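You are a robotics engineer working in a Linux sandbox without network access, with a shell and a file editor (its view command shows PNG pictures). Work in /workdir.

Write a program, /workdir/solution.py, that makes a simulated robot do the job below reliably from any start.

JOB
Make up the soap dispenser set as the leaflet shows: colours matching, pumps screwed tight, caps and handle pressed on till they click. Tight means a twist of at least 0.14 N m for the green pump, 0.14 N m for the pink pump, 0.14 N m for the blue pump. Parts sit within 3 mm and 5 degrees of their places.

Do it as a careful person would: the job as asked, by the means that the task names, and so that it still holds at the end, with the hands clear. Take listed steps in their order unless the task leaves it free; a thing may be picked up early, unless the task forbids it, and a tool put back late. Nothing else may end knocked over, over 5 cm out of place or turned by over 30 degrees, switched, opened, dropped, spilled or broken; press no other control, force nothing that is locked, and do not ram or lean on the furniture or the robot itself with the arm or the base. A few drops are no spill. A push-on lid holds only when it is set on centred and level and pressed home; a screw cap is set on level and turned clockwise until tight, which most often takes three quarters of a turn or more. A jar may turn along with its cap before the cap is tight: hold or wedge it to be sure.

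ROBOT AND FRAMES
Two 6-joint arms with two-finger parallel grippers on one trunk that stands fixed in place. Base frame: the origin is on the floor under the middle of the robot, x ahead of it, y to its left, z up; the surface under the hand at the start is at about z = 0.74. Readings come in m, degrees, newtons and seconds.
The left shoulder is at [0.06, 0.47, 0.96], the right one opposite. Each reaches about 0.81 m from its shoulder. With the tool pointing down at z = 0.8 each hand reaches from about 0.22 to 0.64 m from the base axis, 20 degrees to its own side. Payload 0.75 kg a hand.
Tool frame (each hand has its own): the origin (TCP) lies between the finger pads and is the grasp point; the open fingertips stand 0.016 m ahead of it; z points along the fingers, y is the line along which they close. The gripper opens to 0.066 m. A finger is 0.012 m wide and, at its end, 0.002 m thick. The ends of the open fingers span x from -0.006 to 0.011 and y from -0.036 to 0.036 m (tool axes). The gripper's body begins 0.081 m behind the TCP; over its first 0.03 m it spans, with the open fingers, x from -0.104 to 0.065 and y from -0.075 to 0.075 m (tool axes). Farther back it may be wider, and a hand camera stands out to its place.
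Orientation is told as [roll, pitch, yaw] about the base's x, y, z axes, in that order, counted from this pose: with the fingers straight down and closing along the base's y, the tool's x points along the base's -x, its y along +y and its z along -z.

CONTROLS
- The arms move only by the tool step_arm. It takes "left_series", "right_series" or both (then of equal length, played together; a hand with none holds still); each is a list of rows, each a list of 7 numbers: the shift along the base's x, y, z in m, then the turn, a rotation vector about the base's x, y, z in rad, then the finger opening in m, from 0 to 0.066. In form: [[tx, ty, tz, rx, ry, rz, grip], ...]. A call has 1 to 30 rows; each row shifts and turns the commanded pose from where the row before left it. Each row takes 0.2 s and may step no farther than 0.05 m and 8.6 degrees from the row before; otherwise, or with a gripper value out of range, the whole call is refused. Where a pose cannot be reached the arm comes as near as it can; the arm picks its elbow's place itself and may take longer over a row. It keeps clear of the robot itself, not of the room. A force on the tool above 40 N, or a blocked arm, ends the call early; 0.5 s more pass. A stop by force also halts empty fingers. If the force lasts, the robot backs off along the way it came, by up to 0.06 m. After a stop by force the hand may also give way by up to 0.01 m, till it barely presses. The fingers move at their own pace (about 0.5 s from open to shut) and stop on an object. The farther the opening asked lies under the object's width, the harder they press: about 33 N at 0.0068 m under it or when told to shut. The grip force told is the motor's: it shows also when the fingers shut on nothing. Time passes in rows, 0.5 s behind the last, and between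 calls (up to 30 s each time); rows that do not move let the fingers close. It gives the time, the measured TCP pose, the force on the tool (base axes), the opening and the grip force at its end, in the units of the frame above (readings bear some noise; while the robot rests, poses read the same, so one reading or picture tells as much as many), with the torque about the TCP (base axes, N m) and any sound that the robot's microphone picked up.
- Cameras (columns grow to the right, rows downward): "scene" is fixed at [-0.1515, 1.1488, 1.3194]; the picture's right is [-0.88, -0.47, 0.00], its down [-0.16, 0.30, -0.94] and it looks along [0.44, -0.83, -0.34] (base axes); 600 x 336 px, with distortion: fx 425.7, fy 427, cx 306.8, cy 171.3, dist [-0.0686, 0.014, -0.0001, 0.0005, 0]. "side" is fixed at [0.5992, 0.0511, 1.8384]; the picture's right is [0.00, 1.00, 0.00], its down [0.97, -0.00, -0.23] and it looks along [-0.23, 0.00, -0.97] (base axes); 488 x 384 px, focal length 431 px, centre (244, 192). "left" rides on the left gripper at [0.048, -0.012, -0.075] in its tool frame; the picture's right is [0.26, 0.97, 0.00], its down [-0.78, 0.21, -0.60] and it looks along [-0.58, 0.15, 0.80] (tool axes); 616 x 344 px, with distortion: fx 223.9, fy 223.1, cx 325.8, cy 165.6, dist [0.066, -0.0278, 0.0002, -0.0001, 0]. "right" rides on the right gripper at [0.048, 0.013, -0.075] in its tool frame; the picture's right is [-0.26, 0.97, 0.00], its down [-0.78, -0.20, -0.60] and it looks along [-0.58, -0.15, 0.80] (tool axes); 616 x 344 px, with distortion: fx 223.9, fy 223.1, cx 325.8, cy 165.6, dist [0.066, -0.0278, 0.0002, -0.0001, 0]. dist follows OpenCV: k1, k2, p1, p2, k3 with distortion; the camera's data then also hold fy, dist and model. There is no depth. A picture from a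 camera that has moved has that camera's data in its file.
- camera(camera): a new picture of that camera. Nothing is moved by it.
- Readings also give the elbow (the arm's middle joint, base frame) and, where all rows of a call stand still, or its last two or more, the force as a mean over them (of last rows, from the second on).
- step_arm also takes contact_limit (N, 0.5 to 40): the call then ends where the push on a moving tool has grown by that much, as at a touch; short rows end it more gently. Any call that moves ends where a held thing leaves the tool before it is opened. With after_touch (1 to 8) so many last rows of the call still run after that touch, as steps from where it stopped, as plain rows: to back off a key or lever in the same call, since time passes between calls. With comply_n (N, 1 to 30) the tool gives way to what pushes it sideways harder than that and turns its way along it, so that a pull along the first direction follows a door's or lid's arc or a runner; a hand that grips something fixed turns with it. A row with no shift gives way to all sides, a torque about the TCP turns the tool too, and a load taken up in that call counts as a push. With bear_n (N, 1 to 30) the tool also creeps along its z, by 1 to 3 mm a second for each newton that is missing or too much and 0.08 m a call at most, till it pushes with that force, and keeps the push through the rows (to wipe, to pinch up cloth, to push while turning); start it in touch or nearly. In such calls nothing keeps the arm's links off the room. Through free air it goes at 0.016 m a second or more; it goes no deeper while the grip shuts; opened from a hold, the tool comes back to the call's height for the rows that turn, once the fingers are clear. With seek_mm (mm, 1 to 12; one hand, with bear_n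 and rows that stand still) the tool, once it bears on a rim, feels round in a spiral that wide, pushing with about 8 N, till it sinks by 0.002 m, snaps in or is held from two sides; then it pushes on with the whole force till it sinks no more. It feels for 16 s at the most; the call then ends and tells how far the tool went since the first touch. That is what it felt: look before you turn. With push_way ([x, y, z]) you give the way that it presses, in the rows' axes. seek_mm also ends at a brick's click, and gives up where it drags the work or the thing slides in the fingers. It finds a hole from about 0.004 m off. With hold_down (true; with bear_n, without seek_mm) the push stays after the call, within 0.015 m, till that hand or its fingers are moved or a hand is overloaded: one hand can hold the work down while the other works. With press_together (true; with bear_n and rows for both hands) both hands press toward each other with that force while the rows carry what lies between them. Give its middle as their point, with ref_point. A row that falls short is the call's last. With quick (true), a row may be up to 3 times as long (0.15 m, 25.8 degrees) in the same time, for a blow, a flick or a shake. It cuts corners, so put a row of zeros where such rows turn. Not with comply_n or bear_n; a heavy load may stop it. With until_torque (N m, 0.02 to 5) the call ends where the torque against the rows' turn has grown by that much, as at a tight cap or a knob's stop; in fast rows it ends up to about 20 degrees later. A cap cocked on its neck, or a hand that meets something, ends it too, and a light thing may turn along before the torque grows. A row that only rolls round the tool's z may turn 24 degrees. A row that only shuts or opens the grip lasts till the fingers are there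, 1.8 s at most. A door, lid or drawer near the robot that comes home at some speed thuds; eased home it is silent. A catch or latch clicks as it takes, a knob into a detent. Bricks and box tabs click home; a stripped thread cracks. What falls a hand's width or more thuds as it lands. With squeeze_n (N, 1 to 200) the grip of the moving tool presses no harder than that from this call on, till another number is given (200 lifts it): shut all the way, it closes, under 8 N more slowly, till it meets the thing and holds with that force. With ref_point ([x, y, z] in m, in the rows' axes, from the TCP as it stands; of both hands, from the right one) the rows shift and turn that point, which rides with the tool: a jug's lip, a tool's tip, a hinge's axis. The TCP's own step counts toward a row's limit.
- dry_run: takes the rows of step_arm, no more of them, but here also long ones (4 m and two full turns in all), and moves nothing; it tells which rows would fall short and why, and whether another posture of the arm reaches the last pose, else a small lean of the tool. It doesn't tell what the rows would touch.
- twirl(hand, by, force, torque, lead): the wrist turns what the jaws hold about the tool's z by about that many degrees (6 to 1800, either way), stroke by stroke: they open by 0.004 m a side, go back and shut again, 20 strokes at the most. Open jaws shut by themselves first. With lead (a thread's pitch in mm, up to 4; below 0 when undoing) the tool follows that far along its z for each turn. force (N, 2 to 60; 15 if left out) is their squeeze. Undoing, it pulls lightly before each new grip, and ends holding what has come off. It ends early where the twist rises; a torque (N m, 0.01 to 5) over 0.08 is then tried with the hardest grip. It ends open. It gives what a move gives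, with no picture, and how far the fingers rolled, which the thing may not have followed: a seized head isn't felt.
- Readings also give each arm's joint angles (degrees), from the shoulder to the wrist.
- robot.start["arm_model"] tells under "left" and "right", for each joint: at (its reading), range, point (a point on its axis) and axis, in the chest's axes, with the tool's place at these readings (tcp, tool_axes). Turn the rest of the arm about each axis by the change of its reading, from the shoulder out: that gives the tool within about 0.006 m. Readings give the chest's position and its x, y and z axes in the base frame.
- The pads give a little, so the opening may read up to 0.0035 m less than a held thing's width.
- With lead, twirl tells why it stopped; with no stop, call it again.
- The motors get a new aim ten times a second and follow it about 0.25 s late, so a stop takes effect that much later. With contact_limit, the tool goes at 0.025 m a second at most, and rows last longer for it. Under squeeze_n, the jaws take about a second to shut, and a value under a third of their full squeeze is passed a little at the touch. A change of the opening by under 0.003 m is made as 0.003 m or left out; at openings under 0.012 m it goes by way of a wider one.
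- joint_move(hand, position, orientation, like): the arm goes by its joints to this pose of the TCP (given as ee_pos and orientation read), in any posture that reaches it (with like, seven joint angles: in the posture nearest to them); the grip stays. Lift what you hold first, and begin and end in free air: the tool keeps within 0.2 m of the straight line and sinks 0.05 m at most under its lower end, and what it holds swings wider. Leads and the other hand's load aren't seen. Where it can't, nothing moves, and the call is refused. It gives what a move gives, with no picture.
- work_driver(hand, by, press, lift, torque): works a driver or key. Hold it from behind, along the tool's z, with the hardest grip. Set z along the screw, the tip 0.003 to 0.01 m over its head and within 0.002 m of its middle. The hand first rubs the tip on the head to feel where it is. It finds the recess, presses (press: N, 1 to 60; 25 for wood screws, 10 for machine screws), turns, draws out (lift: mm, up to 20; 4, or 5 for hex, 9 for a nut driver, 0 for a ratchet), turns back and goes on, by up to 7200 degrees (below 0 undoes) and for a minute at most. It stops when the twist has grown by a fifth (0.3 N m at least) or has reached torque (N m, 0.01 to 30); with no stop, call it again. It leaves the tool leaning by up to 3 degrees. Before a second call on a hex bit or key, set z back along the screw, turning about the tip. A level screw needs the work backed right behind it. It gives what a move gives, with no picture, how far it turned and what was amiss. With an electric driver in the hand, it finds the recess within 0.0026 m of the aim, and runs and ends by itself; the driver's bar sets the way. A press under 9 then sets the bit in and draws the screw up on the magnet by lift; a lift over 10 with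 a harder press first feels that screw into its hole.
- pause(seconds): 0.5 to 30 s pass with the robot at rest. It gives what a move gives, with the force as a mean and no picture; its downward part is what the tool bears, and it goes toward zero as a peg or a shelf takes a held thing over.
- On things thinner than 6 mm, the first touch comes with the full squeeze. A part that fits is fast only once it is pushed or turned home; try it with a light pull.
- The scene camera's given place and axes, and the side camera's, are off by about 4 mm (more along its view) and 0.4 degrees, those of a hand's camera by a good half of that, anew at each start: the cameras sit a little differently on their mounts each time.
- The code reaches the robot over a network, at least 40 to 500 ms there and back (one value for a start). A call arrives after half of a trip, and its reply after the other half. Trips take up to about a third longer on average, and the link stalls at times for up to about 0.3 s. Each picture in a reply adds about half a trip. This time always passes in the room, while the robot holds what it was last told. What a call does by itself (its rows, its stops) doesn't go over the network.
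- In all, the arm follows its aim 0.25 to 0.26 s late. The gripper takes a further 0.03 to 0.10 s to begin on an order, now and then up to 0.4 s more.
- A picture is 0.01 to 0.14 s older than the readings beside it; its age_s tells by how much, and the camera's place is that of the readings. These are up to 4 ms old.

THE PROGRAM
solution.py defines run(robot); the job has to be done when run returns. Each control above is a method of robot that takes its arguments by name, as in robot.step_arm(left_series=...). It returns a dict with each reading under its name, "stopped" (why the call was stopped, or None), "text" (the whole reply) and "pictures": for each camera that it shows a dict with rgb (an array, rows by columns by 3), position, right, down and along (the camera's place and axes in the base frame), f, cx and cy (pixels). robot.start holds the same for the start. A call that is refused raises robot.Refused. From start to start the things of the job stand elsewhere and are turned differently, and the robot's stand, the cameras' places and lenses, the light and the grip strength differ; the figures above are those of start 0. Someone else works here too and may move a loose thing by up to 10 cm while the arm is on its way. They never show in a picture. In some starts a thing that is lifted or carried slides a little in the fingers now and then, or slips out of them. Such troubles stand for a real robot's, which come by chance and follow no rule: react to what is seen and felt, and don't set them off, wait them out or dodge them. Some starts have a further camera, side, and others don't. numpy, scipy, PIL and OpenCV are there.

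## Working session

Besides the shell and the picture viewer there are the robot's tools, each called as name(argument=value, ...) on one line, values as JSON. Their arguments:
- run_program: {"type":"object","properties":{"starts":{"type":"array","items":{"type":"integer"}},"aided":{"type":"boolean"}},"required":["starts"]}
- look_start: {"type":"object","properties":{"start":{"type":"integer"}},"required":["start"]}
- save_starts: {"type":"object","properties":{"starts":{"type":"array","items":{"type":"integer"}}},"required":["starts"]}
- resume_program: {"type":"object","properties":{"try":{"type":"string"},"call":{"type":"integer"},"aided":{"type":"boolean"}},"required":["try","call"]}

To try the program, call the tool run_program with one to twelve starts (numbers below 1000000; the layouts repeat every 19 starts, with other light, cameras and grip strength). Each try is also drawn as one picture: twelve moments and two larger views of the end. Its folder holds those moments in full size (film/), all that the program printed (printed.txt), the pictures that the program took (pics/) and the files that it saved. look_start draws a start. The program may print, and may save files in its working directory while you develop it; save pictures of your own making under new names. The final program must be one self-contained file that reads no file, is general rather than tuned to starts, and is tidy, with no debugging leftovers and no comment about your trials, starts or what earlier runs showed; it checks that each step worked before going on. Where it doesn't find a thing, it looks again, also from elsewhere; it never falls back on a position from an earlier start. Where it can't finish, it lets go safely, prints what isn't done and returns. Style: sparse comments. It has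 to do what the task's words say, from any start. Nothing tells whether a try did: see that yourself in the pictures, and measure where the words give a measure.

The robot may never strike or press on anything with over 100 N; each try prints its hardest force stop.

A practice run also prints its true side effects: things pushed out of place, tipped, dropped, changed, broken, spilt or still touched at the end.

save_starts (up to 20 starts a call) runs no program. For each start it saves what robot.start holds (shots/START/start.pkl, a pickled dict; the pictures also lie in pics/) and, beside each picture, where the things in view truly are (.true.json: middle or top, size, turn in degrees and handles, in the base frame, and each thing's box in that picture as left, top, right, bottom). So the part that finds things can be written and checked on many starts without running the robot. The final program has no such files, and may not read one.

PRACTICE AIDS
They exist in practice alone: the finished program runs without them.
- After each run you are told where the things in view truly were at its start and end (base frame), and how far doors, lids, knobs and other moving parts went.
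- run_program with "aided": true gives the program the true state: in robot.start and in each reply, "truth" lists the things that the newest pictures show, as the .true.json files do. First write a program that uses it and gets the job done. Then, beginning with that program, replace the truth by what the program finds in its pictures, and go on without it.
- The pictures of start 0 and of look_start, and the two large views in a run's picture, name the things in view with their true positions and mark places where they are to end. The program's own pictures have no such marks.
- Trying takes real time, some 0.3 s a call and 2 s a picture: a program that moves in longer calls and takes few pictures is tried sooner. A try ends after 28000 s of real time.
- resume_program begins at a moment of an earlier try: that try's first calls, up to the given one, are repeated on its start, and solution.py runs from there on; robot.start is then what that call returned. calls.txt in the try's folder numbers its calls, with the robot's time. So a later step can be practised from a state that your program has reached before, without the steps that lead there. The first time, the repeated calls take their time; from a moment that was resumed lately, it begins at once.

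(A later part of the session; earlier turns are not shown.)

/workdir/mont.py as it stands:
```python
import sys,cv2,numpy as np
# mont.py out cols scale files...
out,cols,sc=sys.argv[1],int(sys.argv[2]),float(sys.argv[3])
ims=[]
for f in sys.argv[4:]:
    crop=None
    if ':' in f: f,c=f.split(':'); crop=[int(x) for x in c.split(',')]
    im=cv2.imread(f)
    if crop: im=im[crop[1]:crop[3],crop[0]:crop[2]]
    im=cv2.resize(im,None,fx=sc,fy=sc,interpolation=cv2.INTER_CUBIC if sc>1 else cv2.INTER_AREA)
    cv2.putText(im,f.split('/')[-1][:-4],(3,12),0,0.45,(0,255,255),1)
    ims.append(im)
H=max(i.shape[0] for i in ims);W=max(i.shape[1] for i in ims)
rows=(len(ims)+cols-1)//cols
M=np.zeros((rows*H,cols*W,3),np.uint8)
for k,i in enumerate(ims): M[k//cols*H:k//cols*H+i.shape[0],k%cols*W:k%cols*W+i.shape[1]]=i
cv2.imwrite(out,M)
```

run_program(starts=[236,237,238,239,240,241,242,243,244,245,246,247])

```text
start 236: the program ran to its end; ended at 1445 s after 622 calls; force stops 0; side effects: none; picture: runs/045_start236/film.png
truly, at the start (base frame, m): green bottle middle [0.306, 0.549, 0.765], turned -175.0 degrees; pink bottle middle [0.552, 0.141, 0.802], turned 50.0 degrees; blue bottle middle [0.395, 0.184, 0.802], turned -65.0 degrees; price ticket middle [0.51, 0.05, 0.77], turned -90.0 degrees; green pump middle [0.47, -0.17, 0.823], turned -90.0 degrees; green cap middle [0.532, -0.356, 0.767], turned -160.0 degrees; pink pump middle [0.47, -0.245, 0.823], turned -90.0 degrees; pink cap middle [0.363, -0.145, 0.767], turned 33.0 degrees; blue pump middle [0.47, -0.32, 0.823], turned -90.0 degrees; blue cap middle [0.42, -0.413, 0.767], turned -135.0 degrees; carrying handle middle [0.505, 0.3, 0.843], turned -90.0 degrees; bottle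 carrier middle [0.354, 0.03, 0.766], turned -90.0 degrees; pump board middle [0.435, 0.03, 0.788], turned -90.0 degrees
truly, at the end (base frame, m): green bottle middle [0.358, 0.085, 0.808], turned -93.0 degrees; pink bottle middle [0.354, 0.027, 0.808], turned -93.0 degrees; blue bottle middle [0.35, -0.031, 0.808], turned -96.0 degrees; price ticket middle [0.315, 0.03, 0.776], turned -94.0 degrees; green pump middle [0.358, 0.085, 0.834], turned 125.0 degrees; green cap middle [0.358, 0.085, 0.884], turned 134.0 degrees; pink pump middle [0.354, 0.027, 0.834], turned -159.0 degrees; pink cap middle [0.354, 0.027, 0.884], turned 46.0 degrees; blue pump middle [0.35, -0.031, 0.834], turned -64.0 degrees; blue cap middle [0.35, -0.031, 0.884], turned -103.0 degrees; carrying handle middle [0.354, 0.027, 0.85], turned -94.0 degrees
Setback with the green pump: the green pump is not tight.
Setback with the blue cap: the blue cap does not go in.
The set is made up.

start 237: the program ran to its end; ended at 1330 s after 586 calls; force stops 0; side effects: none; picture: runs/045_start237/film.png
truly, at the start (base frame, m): green bottle middle [0.368, 0.17, 0.802], turned -56.0 degrees; pink bottle middle [0.636, 0.217, 0.802], turned 55.0 degrees; blue bottle middle [0.395, 0.383, 0.802], turned -144.0 degrees; price ticket middle [0.56, 0.0, 0.77], turned -90.0 degrees; green pump middle [0.52, -0.22, 0.823], turned -90.0 degrees; green cap middle [0.405, -0.314, 0.767], turned 41.0 degrees; pink pump middle [0.52, -0.295, 0.823], turned -90.0 degrees; pink cap middle [0.476, -0.045, 0.767], turned 87.0 degrees; blue pump middle [0.52, -0.37, 0.823], turned -90.0 degrees; blue cap middle [0.443, -0.381, 0.767], turned -135.0 degrees; carrying handle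 middle [0.555, 0.25, 0.843], turned -90.0 degrees; bottle carrier middle [0.404, -0.02, 0.766], turned -90.0 degrees; pump board middle [0.485, -0.02, 0.788], turned -90.0 degrees
truly, at the end (base frame, m): green bottle middle [0.409, 0.039, 0.808], turned -90.0 degrees; pink bottle middle [0.407, -0.019, 0.808], turned -90.0 degrees; blue bottle middle [0.407, -0.078, 0.808], turned -91.0 degrees; price ticket middle [0.369, -0.019, 0.776], turned -90.0 degrees; green pump middle [0.409, 0.039, 0.834], turned -109.0 degrees; green cap middle [0.409, 0.039, 0.884], turned 54.0 degrees; pink pump middle [0.407, -0.019, 0.834], turned -159.0 degrees; pink cap middle [0.407, -0.019, 0.884], turned 26.0 degrees; blue pump middle [0.407, -0.078, 0.834], turned 43.0 degrees; blue cap middle [0.407, -0.078, 0.884], turned -96.0 degrees; carrying handle middle [0.408, -0.019, 0.85], turned -90.0 degrees
Laying the handle aside to reach the pink bottle.
The set is made up.

start 238: the program ran to its end; ended at 1299 s after 576 calls; force stops 0; side effects: none; picture: runs/045_start238/film.png
truly, at the start (base frame, m): green bottle middle [0.337, 0.257, 0.802], turned -52.0 degrees; pink bottle middle [0.413, 0.068, 0.802], turned 91.0 degrees; blue bottle middle [0.355, 0.378, 0.802], turned 33.0 degrees; price ticket middle [0.46, 0.0, 0.77], turned -90.0 degrees; green pump middle [0.42, -0.22, 0.823], turned -90.0 degrees; green cap middle [0.262, -0.191, 0.767], turned -164.0 degrees; pink pump middle [0.42, -0.295, 0.823], turned -90.0 degrees; pink cap middle [0.267, -0.39, 0.767], turned 82.0 degrees; blue pump middle [0.42, -0.37, 0.823], turned -90.0 degrees; blue cap middle [0.524, -0.231, 0.767], turned -89.0 degrees; carrying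 handle middle [0.455, 0.25, 0.843], turned -90.0 degrees; bottle carrier middle [0.304, -0.02, 0.766], turned -90.0 degrees; pump board middle [0.385, -0.02, 0.788], turned -90.0 degrees; leaflet middle [0.716, -0.113, 0.873], turned -99.0 degrees
truly, at the end (base frame, m): green bottle middle [0.311, 0.038, 0.808], turned -93.0 degrees; pink bottle middle [0.309, -0.021, 0.808], turned -92.0 degrees; blue bottle middle [0.305, -0.079, 0.808], turned -92.0 degrees; price ticket middle [0.27, -0.019, 0.776], turned -93.0 degrees; green pump middle [0.311, 0.038, 0.834], turned -82.0 degrees; green cap middle [0.311, 0.038, 0.884], turned -179.0 degrees; pink pump middle [0.309, -0.021, 0.834], turned 133.0 degrees; pink cap middle [0.309, -0.021, 0.884], turned 118.0 degrees; blue pump middle [0.305, -0.079, 0.834], turned -124.0 degrees; blue cap middle [0.305, -0.079, 0.884], turned -69.0 degrees; carrying handle middle [0.308, -0.021, 0.85], turned -93.0 degrees; orange lead middle [0.49, 0.624, 0.743]
Setback with the blue bottle: the blue bottle does not go in.
Setback with the green pump: the green pump does not go in.
The set is made up.

start 239: the program ran to its end; ended at 1241 s after 560 calls; force stops 0; side effects: none; picture: runs/045_start239/film.png
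truly, at the start (base frame, m): green bottle middle [0.392, 0.088, 0.802], turned -22.0 degrees; pink bottle middle [0.332, 0.403, 0.802], turned 72.0 degrees; blue bottle middle [0.388, 0.268, 0.802], turned 49.0 degrees; price ticket middle [0.46, 0.0, 0.77], turned -90.0 degrees; green pump middle [0.42, -0.22, 0.823], turned -90.0 degrees; green cap middle [0.403, -0.083, 0.767], turned -157.0 degrees; pink pump middle [0.42, -0.295, 0.823], turned -90.0 degrees; pink cap middle [0.348, -0.464, 0.767], turned -32.0 degrees; blue pump middle [0.42, -0.37, 0.823], turned -90.0 degrees; blue cap middle [0.482, -0.282, 0.767], turned -130.0 degrees; carrying handle middle [0.455, 0.25, 0.843], turned -90.0 degrees; bottle carrier middle [0.304, -0.02, 0.766], turned -90.0 degrees; pump board middle [0.385, -0.02, 0.788], turned -90.0 degrees; leaflet middle [0.701, -0.092, 0.873], turned -93.0 degrees
truly, at the end (base frame, m): green bottle middle [0.309, 0.036, 0.808], turned -94.0 degrees; pink bottle middle [0.308, -0.022, 0.808], turned -91.0 degrees; blue bottle middle [0.306, -0.08, 0.808], turned -91.0 degrees; price ticket middle [0.269, -0.021, 0.776], turned -91.0 degrees; green pump middle [0.309, 0.036, 0.834], turned -128.0 degrees; green cap middle [0.309, 0.036, 0.884], turned -152.0 degrees; pink pump middle [0.308, -0.022, 0.834], turned -178.0 degrees; pink cap middle [0.308, -0.022, 0.884], turned 28.0 degrees; blue pump middle [0.306, -0.08, 0.834], turned -138.0 degrees; blue cap middle [0.306, -0.08, 0.884], turned -54.0 degrees; carrying handle middle [0.307, -0.022, 0.85], turned -91.0 degrees; orange lead middle [0.49, 0.624, 0.743]
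Setback with the green pump: the green pump does not go in.
The set is made up.

start 240: the program ran to its end; ended at 1281 s after 571 calls; force stops 0; side effects: none; picture: runs/045_start240/film.png
truly, at the start (base frame, m): green bottle middle [0.356, 0.359, 0.802], turned 105.0 degrees; pink bottle middle [0.362, 0.189, 0.802], turned -135.0 degrees; blue bottle middle [0.446, 0.362, 0.802], turned 137.0 degrees; price ticket middle [0.56, 0.0, 0.77], turned -90.0 degrees; green pump middle [0.52, -0.22, 0.823], turned -90.0 degrees; green cap middle [0.384, -0.196, 0.767], turned -41.0 degrees; pink pump middle [0.52, -0.295, 0.823], turned -90.0 degrees; pink cap middle [0.445, -0.461, 0.767], turned 95.0 degrees; blue pump middle [0.52, -0.37, 0.823], turned -90.0 degrees; blue cap middle [0.612, -0.217, 0.767], turned -166.0 degrees; carrying handle middle [0.555, 0.25, 0.843], turned -90.0 degrees; bottle carrier middle [0.404, -0.02, 0.766], turned -90.0 degrees; pump board middle [0.485, -0.02, 0.788], turned -90.0 degrees
truly, at the end (base frame, m): green bottle middle [0.412, 0.037, 0.808], turned -90.0 degrees; pink bottle middle [0.411, -0.021, 0.808], turned -89.0 degrees; blue bottle middle [0.412, -0.078, 0.808], turned -89.0 degrees; price ticket middle [0.373, -0.02, 0.776], turned -90.0 degrees; green pump middle [0.412, 0.037, 0.834], turned 149.0 degrees; green cap middle [0.412, 0.037, 0.884], turned -29.0 degrees; pink pump middle [0.411, -0.021, 0.834], turned 3.0 degrees; pink cap middle [0.411, -0.021, 0.884], turned 144.0 degrees; blue pump middle [0.412, -0.078, 0.834], turned 113.0 degrees; blue cap middle [0.412, -0.078, 0.884], turned -146.0 degrees; carrying handle middle [0.411, -0.02, 0.85], turned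 -90.0 degrees
Setback with the green cap: the green cap does not go in.
The set is made up.

start 241: the program ran to its end; ended at 1324 s after 554 calls; force stops 0; side effects: none; picture: runs/045_start241/film.png
truly, at the start (base frame, m): green bottle middle [0.399, 0.299, 0.802], turned -12.0 degrees; pink bottle middle [0.379, 0.489, 0.802], turned 145.0 degrees; blue bottle middle [0.523, 0.333, 0.802], turned -160.0 degrees; price ticket middle [0.46, 0.1, 0.77], turned -90.0 degrees; green pump middle [0.42, -0.12, 0.823], turned -90.0 degrees; green cap middle [0.359, -0.293, 0.767], turned -130.0 degrees; pink pump middle [0.42, -0.195, 0.823], turned -90.0 degrees; pink cap middle [0.253, -0.343, 0.767], turned -81.0 degrees; blue pump middle [0.42, -0.27, 0.823], turned -90.0 degrees; blue cap middle [0.521, -0.25, 0.767], turned -82.0 degrees; carrying handle middle [0.455, 0.35, 0.843], turned -90.0 degrees; bottle carrier middle [0.304, 0.08, 0.766], turned -90.0 degrees; pump board middle [0.385, 0.08, 0.788], turned -90.0 degrees; leaflet middle [0.688, 0.013, 0.873], turned -87.0 degrees
truly, at the end (base frame, m): green bottle middle [0.31, 0.135, 0.808], turned -92.0 degrees; pink bottle middle [0.308, 0.076, 0.808], turned -90.0 degrees; blue bottle middle [0.306, 0.02, 0.808], turned -90.0 degrees; price ticket middle [0.27, 0.078, 0.776], turned -91.0 degrees; green pump middle [0.31, 0.135, 0.834], turned -127.0 degrees; green cap middle [0.31, 0.135, 0.884], turned -33.0 degrees; pink pump middle [0.308, 0.076, 0.834], turned 110.0 degrees; pink cap middle [0.308, 0.076, 0.884], turned -18.0 degrees; blue pump middle [0.306, 0.02, 0.834], turned -93.0 degrees; blue cap middle [0.306, 0.02, 0.884], turned -56.0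 degrees; carrying handle middle [0.308, 0.077, 0.85], turned -91.0 degrees
The set is made up.

start 242: the program ran to its end; ended at 1438 s after 620 calls; force stops 0; side effects: none; picture: runs/045_start242/film.png
truly, at the start (base frame, m): green bottle middle [0.312, 0.231, 0.802], turned -34.0 degrees; pink bottle middle [0.338, 0.446, 0.802], turned -81.0 degrees; blue bottle middle [0.565, 0.336, 0.802], turned 53.0 degrees; price ticket middle [0.51, 0.05, 0.77], turned -90.0 degrees; green pump middle [0.47, -0.17, 0.823], turned -90.0 degrees; green cap middle [0.516, -0.043, 0.767], turned -116.0 degrees; pink pump middle [0.47, -0.245, 0.823], turned -90.0 degrees; pink cap middle [0.443, -0.403, 0.767], turned 124.0 degrees; blue pump middle [0.47, -0.32, 0.823], turned -90.0 degrees; blue cap middle [0.549, -0.369, 0.767], turned -92.0 degrees; carrying handle middle [0.505, 0.3, 0.843], turned -90.0 degrees; bottle carrier middle [0.354, 0.03, 0.766], turned -90.0 degrees; pump board middle [0.435, 0.03, 0.788], turned -90.0 degrees
truly, at the end (base frame, m): green bottle middle [0.36, 0.088, 0.808], turned -91.0 degrees; pink bottle middle [0.359, 0.031, 0.808], turned -91.0 degrees; blue bottle middle [0.357, -0.027, 0.808], turned -91.0 degrees; price ticket middle [0.321, 0.031, 0.776], turned -92.0 degrees; green pump middle [0.36, 0.088, 0.834], turned -179.0 degrees; green cap middle [0.36, 0.088, 0.884], turned -56.0 degrees; pink pump middle [0.359, 0.031, 0.834], turned -9.0 degrees; pink cap middle [0.359, 0.031, 0.884], turned 137.0 degrees; blue pump middle [0.357, -0.027, 0.834], turned 85.0 degrees; blue cap middle [0.357, -0.027, 0.884], turned -67.0 degrees; carrying handle middle [0.359, 0.03, 0.85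], turned -92.0 degrees
Setback with the pink pump: the pink pump does not go in.
Setback with the pink pump: the pink pump is not tight.
The set is made up.

start 243: the program ran to its end; ended at 1202 s after 526 calls; force stops 0; side effects: none; picture: runs/045_start243/film.png
truly, at the start (base frame, m): green bottle middle [0.388, 0.254, 0.802], turned 30.0 degrees; pink bottle middle [0.536, 0.025, 0.802], turned -27.0 degrees; blue bottle middle [0.291, 0.163, 0.802], turned 75.0 degrees; price ticket middle [0.46, -0.05, 0.77], turned -90.0 degrees; green pump middle [0.42, -0.27, 0.823], turned -90.0 degrees; green cap middle [0.522, -0.319, 0.767], turned 161.0 degrees; pink pump middle [0.42, -0.345, 0.823], turned -90.0 degrees; pink cap middle [0.406, -0.156, 0.767], turned 103.0 degrees; blue pump middle [0.42, -0.42, 0.823], turned -90.0 degrees; blue cap middle [0.502, -0.444, 0.767], turned 72.0 degrees; carrying handle middle [0.455, 0.2, 0.843], turned -90.0 degrees; bottle carrier middle [0.304, -0.07, 0.766], turned -90.0 degrees; pump board middle [0.385, -0.07, 0.788], turned -90.0 degrees
truly, at the end (base frame, m): green bottle middle [0.307, -0.01, 0.808], turned -93.0 degrees; pink bottle middle [0.306, -0.069, 0.808], turned -91.0 degrees; blue bottle middle [0.305, -0.126, 0.808], turned -91.0 degrees; price ticket middle [0.268, -0.067, 0.776], turned -91.0 degrees; green pump middle [0.307, -0.01, 0.834], turned -137.0 degrees; green cap middle [0.307, -0.01, 0.884], turned -150.0 degrees; pink pump middle [0.306, -0.069, 0.834], turned -124.0 degrees; pink cap middle [0.306, -0.069, 0.884], turned 127.0 degrees; blue pump middle [0.305, -0.126, 0.834], turned 164.0 degrees; blue cap middle [0.305, -0.126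, 0.884], turned 128.0 degrees; carrying handle middle [0.306, -0.068, 0.85], turned -91.0 degrees; orange lead middle [0.49, 0.574, 0.743]
The set is made up.

start 244: the program ran to its end; ended at 1828 s after 631 calls; force stops 0; side effects: none; picture: runs/045_start244/film.png
truly, at the start (base frame, m): green bottle middle [0.365, 0.125, 0.802], turned 150.0 degrees; pink bottle middle [0.391, 0.289, 0.802], turned 155.0 degrees; blue bottle middle [0.262, 0.321, 0.802], turned 102.0 degrees; price ticket middle [0.46, -0.05, 0.77], turned -90.0 degrees; green pump middle [0.42, -0.27, 0.823], turned -90.0 degrees; green cap middle [0.498, -0.421, 0.767], turned -94.0 degrees; pink pump middle [0.42, -0.345, 0.823], turned -90.0 degrees; pink cap middle [0.474, -0.32, 0.767], turned 86.0 degrees; blue pump middle [0.42, -0.42, 0.823], turned -90.0 degrees; blue cap middle [0.384, -0.165, 0.767], turned -91.0 degrees; carrying handle middle [0.455, 0.2, 0.843], turned -90.0 degrees; bottle carrier middle [0.304, -0.07, 0.766], turned -90.0 degrees; pump board middle [0.385, -0.07, 0.788], turned -90.0 degrees
truly, at the end (base frame, m): green bottle middle [0.315, -0.01, 0.808], turned -95.0 degrees; pink bottle middle [0.31, -0.068, 0.808], turned -93.0 degrees; blue bottle middle [0.306, -0.127, 0.808], turned -94.0 degrees; price ticket middle [0.272, -0.066, 0.776], turned -94.0 degrees; green pump middle [0.315, -0.01, 0.834], turned 71.0 degrees; green cap middle [0.315, -0.01, 0.884], turned -33.0 degrees; pink pump middle [0.31, -0.068, 0.834], turned 51.0 degrees; pink cap middle [0.31, -0.068, 0.884], turned -44.0 degrees; blue pump middle [0.306, -0.127, 0.834], turned 162.0 degrees; blue cap middle [0.306, -0.127, 0.884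], turned 128.0 degrees; carrying handle middle [0.31, -0.069, 0.85], turned -94.0 degrees; orange lead middle [0.49, 0.574, 0.743]
Setback with the blue pump: the blue pump is not tight.
Setback with the handle: the handle does not go in.
The set is made up.

start 245: the program ran to its end; ended at 1223 s after 569 calls; force stops 0; side effects: none; picture: runs/045_start245/film.png
truly, at the start (base frame, m): green bottle middle [0.486, 0.362, 0.802], turned -86.0 degrees; pink bottle middle [0.494, 0.264, 0.802], turned -97.0 degrees; blue bottle middle [0.41, 0.249, 0.802], turned -6.0 degrees; price ticket middle [0.56, 0.1, 0.77], turned -90.0 degrees; green pump middle [0.52, -0.12, 0.823], turned -90.0 degrees; green cap middle [0.346, -0.326, 0.767], turned 176.0 degrees; pink pump middle [0.52, -0.195, 0.823], turned -90.0 degrees; pink cap middle [0.635, -0.166, 0.767], turned -29.0 degrees; blue pump middle [0.52, -0.27, 0.823], turned -90.0 degrees; blue cap middle [0.442, -0.18, 0.767], turned -114.0 degrees; carrying handle middle [0.555, 0.35, 0.843], turned -90.0 degrees; bottle carrier middle [0.404, 0.08, 0.766], turned -90.0 degrees; pump board middle [0.485, 0.08, 0.788], turned -90.0 degrees
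truly, at the end (base frame, m): green bottle middle [0.405, 0.14, 0.808], turned -89.0 degrees; pink bottle middle [0.406, 0.082, 0.808], turned -89.0 degrees; blue bottle middle [0.405, 0.024, 0.808], turned -83.0 degrees; price ticket middle [0.368, 0.082, 0.776], turned -90.0 degrees; green pump middle [0.405, 0.14, 0.834], turned -17.0 degrees; green cap middle [0.405, 0.14, 0.884], turned 22.0 degrees; pink pump middle [0.406, 0.082, 0.834], turned -7.0 degrees; pink cap middle [0.406, 0.082, 0.884], turned -25.0 degrees; blue pump middle [0.405, 0.024, 0.834], turned -122.0 degrees; blue cap middle [0.405, 0.024, 0.884], turned -93.0 degrees; carrying handle middle [0.406, 0.083, 0.85], turned -90.0 degrees
Setback with the handle: the handle does not go in.
The set is made up.

start 246: the program ran to its end; ended at 1236 s after 537 calls; force stops 0; side effects: none; picture: runs/045_start246/film.png
truly, at the start (base frame, m): green bottle middle [0.569, 0.139, 0.802], turned 40.0 degrees; pink bottle middle [0.343, 0.33, 0.802], turned 47.0 degrees; blue bottle middle [0.332, 0.416, 0.802], turned 50.0 degrees; price ticket middle [0.51, 0.05, 0.77], turned -90.0 degrees; green pump middle [0.47, -0.17, 0.823], turned -90.0 degrees; green cap middle [0.416, -0.403, 0.767], turned 37.0 degrees; pink pump middle [0.47, -0.245, 0.823], turned -90.0 degrees; pink cap middle [0.543, -0.097, 0.767], turned 158.0 degrees; blue pump middle [0.47, -0.32, 0.823], turned -90.0 degrees; blue cap middle [0.433, -0.087, 0.767], turned -35.0 degrees; carrying handle middle [0.505, 0.3, 0.843], turned -90.0 degrees; bottle carrier middle [0.354, 0.03, 0.766], turned -90.0 degrees; pump board middle [0.435, 0.03, 0.788], turned -90.0 degrees
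truly, at the end (base frame, m): green bottle middle [0.357, 0.089, 0.808], turned -89.0 degrees; pink bottle middle [0.356, 0.031, 0.808], turned -89.0 degrees; blue bottle middle [0.357, -0.028, 0.808], turned -90.0 degrees; price ticket middle [0.319, 0.031, 0.776], turned -90.0 degrees; green pump middle [0.357, 0.089, 0.834], turned 117.0 degrees; green cap middle [0.357, 0.089, 0.884], turned 64.0 degrees; pink pump middle [0.356, 0.031, 0.834], turned -165.0 degrees; pink cap middle [0.356, 0.031, 0.884], turned -150.0 degrees; blue pump middle [0.357, -0.028, 0.834], turned -147.0 degrees; blue cap middle [0.357, -0.028, 0.884], turned -67.0 degrees; carrying handle middle [0.357, 0.031, 0.85], turned -90.0 degrees
The set is made up.

start 247: the program ran to its end; ended at 1217 s after 549 calls; force stops 0; side effects: none; picture: runs/045_start247/film.png
truly, at the start (base frame, m): green bottle middle [0.32, 0.263, 0.802], turned -115.0 degrees; pink bottle middle [0.45, 0.435, 0.802], turned 109.0 degrees; blue bottle middle [0.443, 0.292, 0.802], turned 110.0 degrees; price ticket middle [0.51, 0.1, 0.77], turned -90.0 degrees; green pump middle [0.47, -0.12, 0.823], turned -90.0 degrees; green cap middle [0.533, -0.325, 0.767], turned -88.0 degrees; pink pump middle [0.47, -0.195, 0.823], turned -90.0 degrees; pink cap middle [0.365, -0.062, 0.767], turned 178.0 degrees; blue pump middle [0.47, -0.27, 0.823], turned -90.0 degrees; blue cap middle [0.535, -0.109, 0.767], turned 144.0 degrees; carrying handle middle [0.505, 0.35, 0.843], turned -90.0 degrees; bottle carrier middle [0.354, 0.08, 0.766], turned -90.0 degrees; pump board middle [0.435, 0.08, 0.788], turned -90.0 degrees
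truly, at the end (base frame, m): green bottle middle [0.35, 0.14, 0.808], turned -88.0 degrees; pink bottle middle [0.35, 0.082, 0.808], turned -89.0 degrees; blue bottle middle [0.351, 0.024, 0.808], turned -91.0 degrees; price ticket middle [0.312, 0.083, 0.776], turned -89.0 degrees; green pump middle [0.35, 0.14, 0.834], turned -11.0 degrees; green cap middle [0.35, 0.14, 0.884], turned -131.0 degrees; pink pump middle [0.35, 0.082, 0.834], turned 147.0 degrees; pink cap middle [0.35, 0.082, 0.884], turned -177.0 degrees; blue pump middle [0.351, 0.024, 0.834], turned 139.0 degrees; blue cap middle [0.351, 0.024, 0.884], turned -160.0 degrees; carrying handle middle [0.35, 0.083, 0.85], turned -89.0 degrees
The set is made up.
```

```bash
cd /workdir; P=runs/045_start245/pics; ls $P/*.png | xargs -n1 basename | tail -42 | tr '\n' ' '
```

```text
348_right.png 360_left.png 361_right.png 367_left.png 368_right.png 381_left.png 419_left.png 421_left.png 423_left.png 434_left.png 436_left.png 440_right.png 453_left.png 454_right.png 465_right.png 467_right.png 476_left.png 477_right.png 488_right.png 490_right.png 500_left.png 501_right.png 515_right.png 517_left.png 531_left.png 532_right.png 548_left.png 549_right.png 555_left.png 564_left.png 568_left.png 580_left.png 581_right.png 585_right.png 596_left.png 597_right.png 600_right.png 608_left.png 609_right.png 617_left.png 620_left.png 621_right.png 
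```

View /workdir/runs/045_start245/film.png

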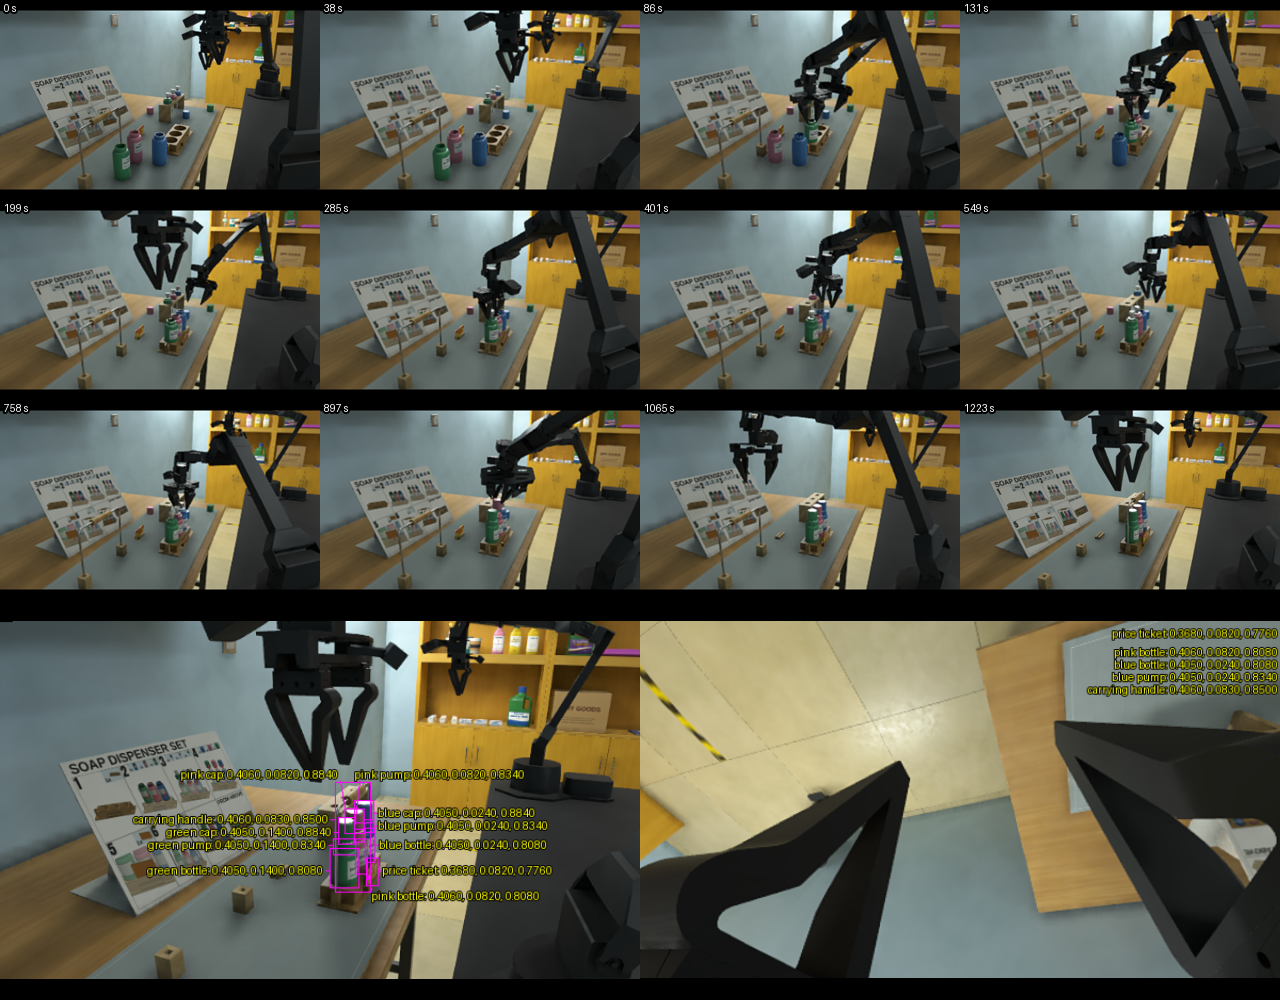

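```bash
cd /workdir; P=runs/045_start245/pics; python3 mont.py m1.png 2 1.2 $P/{581_right,597_right,585_right,600_right,564_left,620_left}.png; cmp solution.py final_045.py && cmp solution.py runs/045_start247/solution.py && echo same; grep -nE "^\s*(import|from) " solution.py; grep -nE "#" solution.py | cut -c1-170
```

```text
same
6:import itertools
7:from collections import Counter, namedtuple
8:from contextlib import suppress
10:import cv2
11:import numpy as np
12:from scipy.spatial.transform import Rotation
28:# ---------------------------------------------------------------- poses
108:# ---------------------------------------------------------------- arms
112:# How far each joint trails its aim by friction, and sags; the rates are per N m of gravity torque.
117:DRAG = 0.7  # newtons that it takes to slide a lightly pressed part
143:        self.high[2] = min(self.high[2], 161 * DEG)  # folded farther, the arm meets the trunk
294:# ---------------------------------------------------------------- shapes (sizes given in mm)
393:# ---------------------------------------------------------------- the set
394:# The board's frame lies on its surface under the carrier's middle hole, x away from the pocket.
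466:# The ways in which a part can rest on a flat surface, with the headings at which each is looked for.
474:# One finger in tool axes, y counted from the pad: three convex pieces, and three straight edges.
483:# The gripper's body, its cameras and the wrist as balls: x, y, z, radius.
501:# ---------------------------------------------------------------- pictures
506:# hue, its tolerance (degrees) and the least saturation, with the board taken as neutral
663:        # A steel rod has no colour of its own, so its edge counts only together with the one across it.
716:# ---------------------------------------------------------------- what is where
740:        self.typical = {"ticket": 0.7, "handle": 0.8}.get(kind, 0.9)  # the share of its outline that a picture bears out
1079:# ---------------------------------------------------------------- moving
1083:TRANSIT = 0.128  # this high over the board, a hand or its load passes over every loose part
1253:# ---------------------------------------------------------------- finding
1256:# Survey views: the point looked at (y toward the hand's own side), heading and tilt.
1271:        self.attempt = 0  # choices grow more random with each failed attempt at a step
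1416:# ---------------------------------------------------------------- picking and carrying
1418:# How far a part is drawn up from where it stands, and from how high over its seat it is let down.
1421:# Where a round part may be gripped: the cost, the height and the thickness there (mm).
1428:# The tool's pose in the part's own frame, how thick the part is there, and how wide the jaws come.
1758:# ---------------------------------------------------------------- the job
1762:# The ticket goes in leaning toward the robot, since the fingers find no room beside the bottles.
1764:# For each side that the ticket may lean or hang to: where shut fingers stop to right it, and their run-up (mm).
1979:        toward &= out[:, 0] < -np.cos(71 * DEG)  # farther round, the next bottle tints the label
2099:        return self.off_seat(ticket) @ turn(EY, DEG)  # its top edge shows a little nearer than it is
```

View /workdir/m1.png

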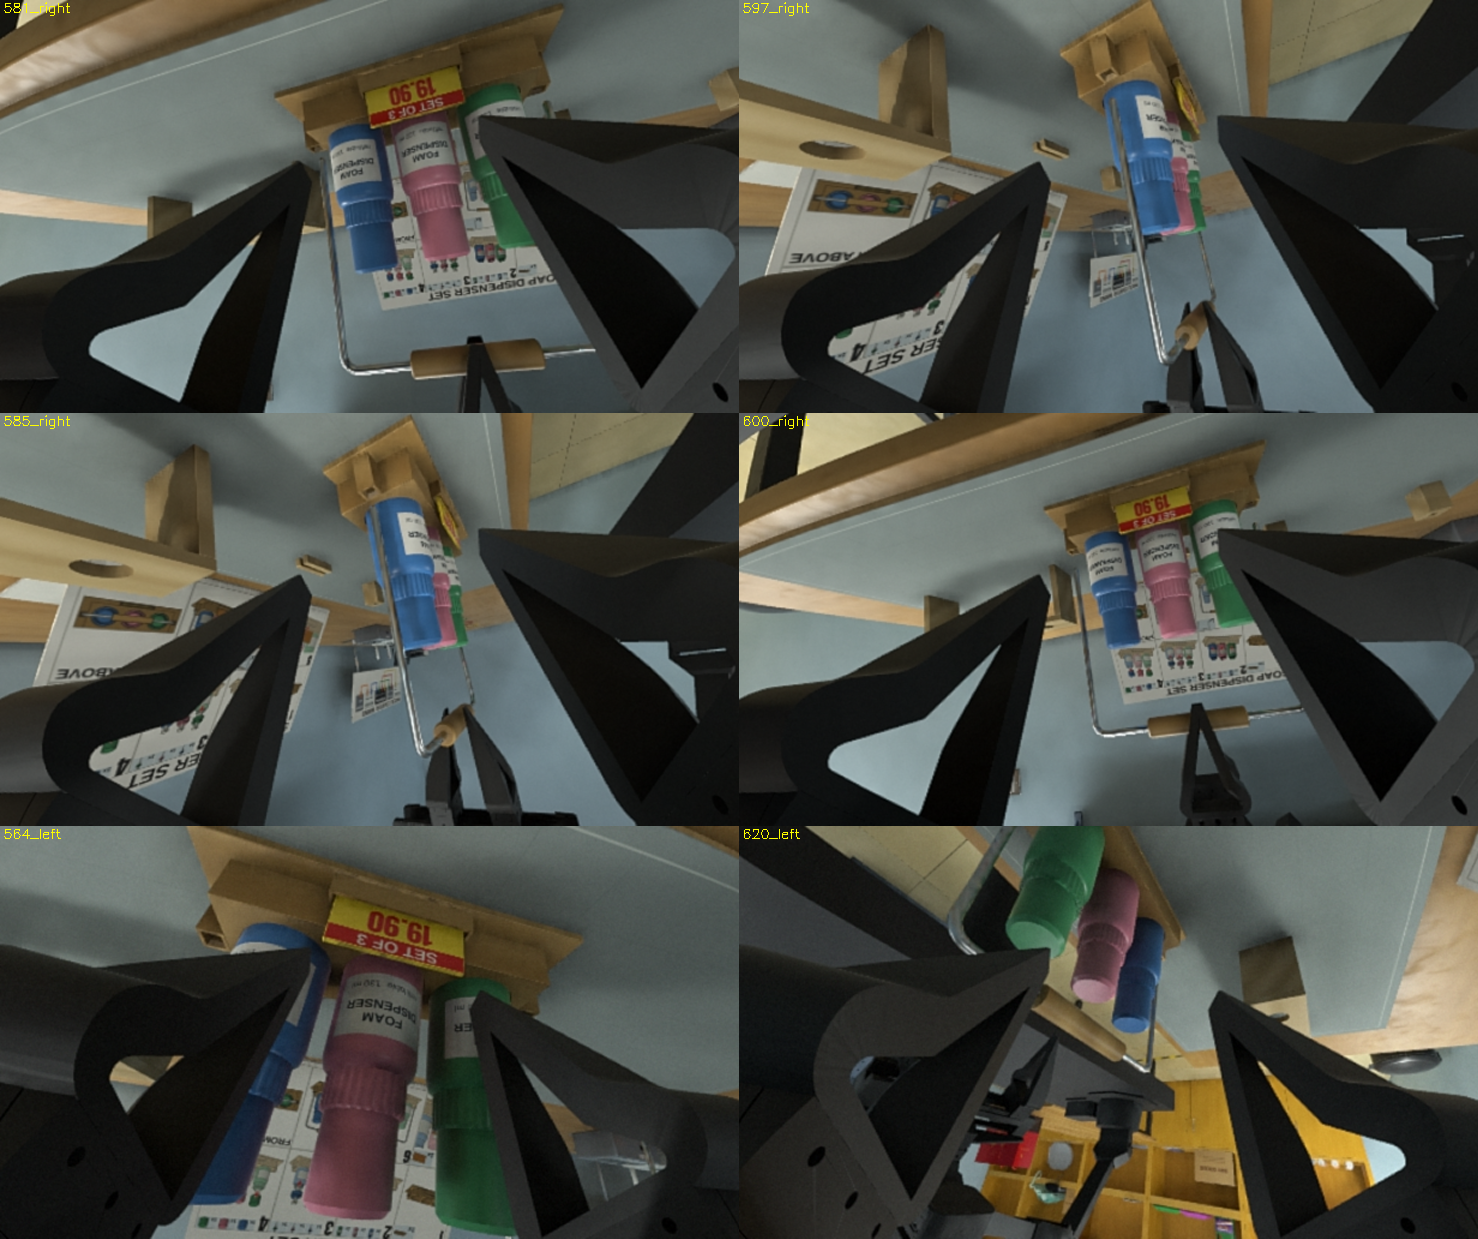

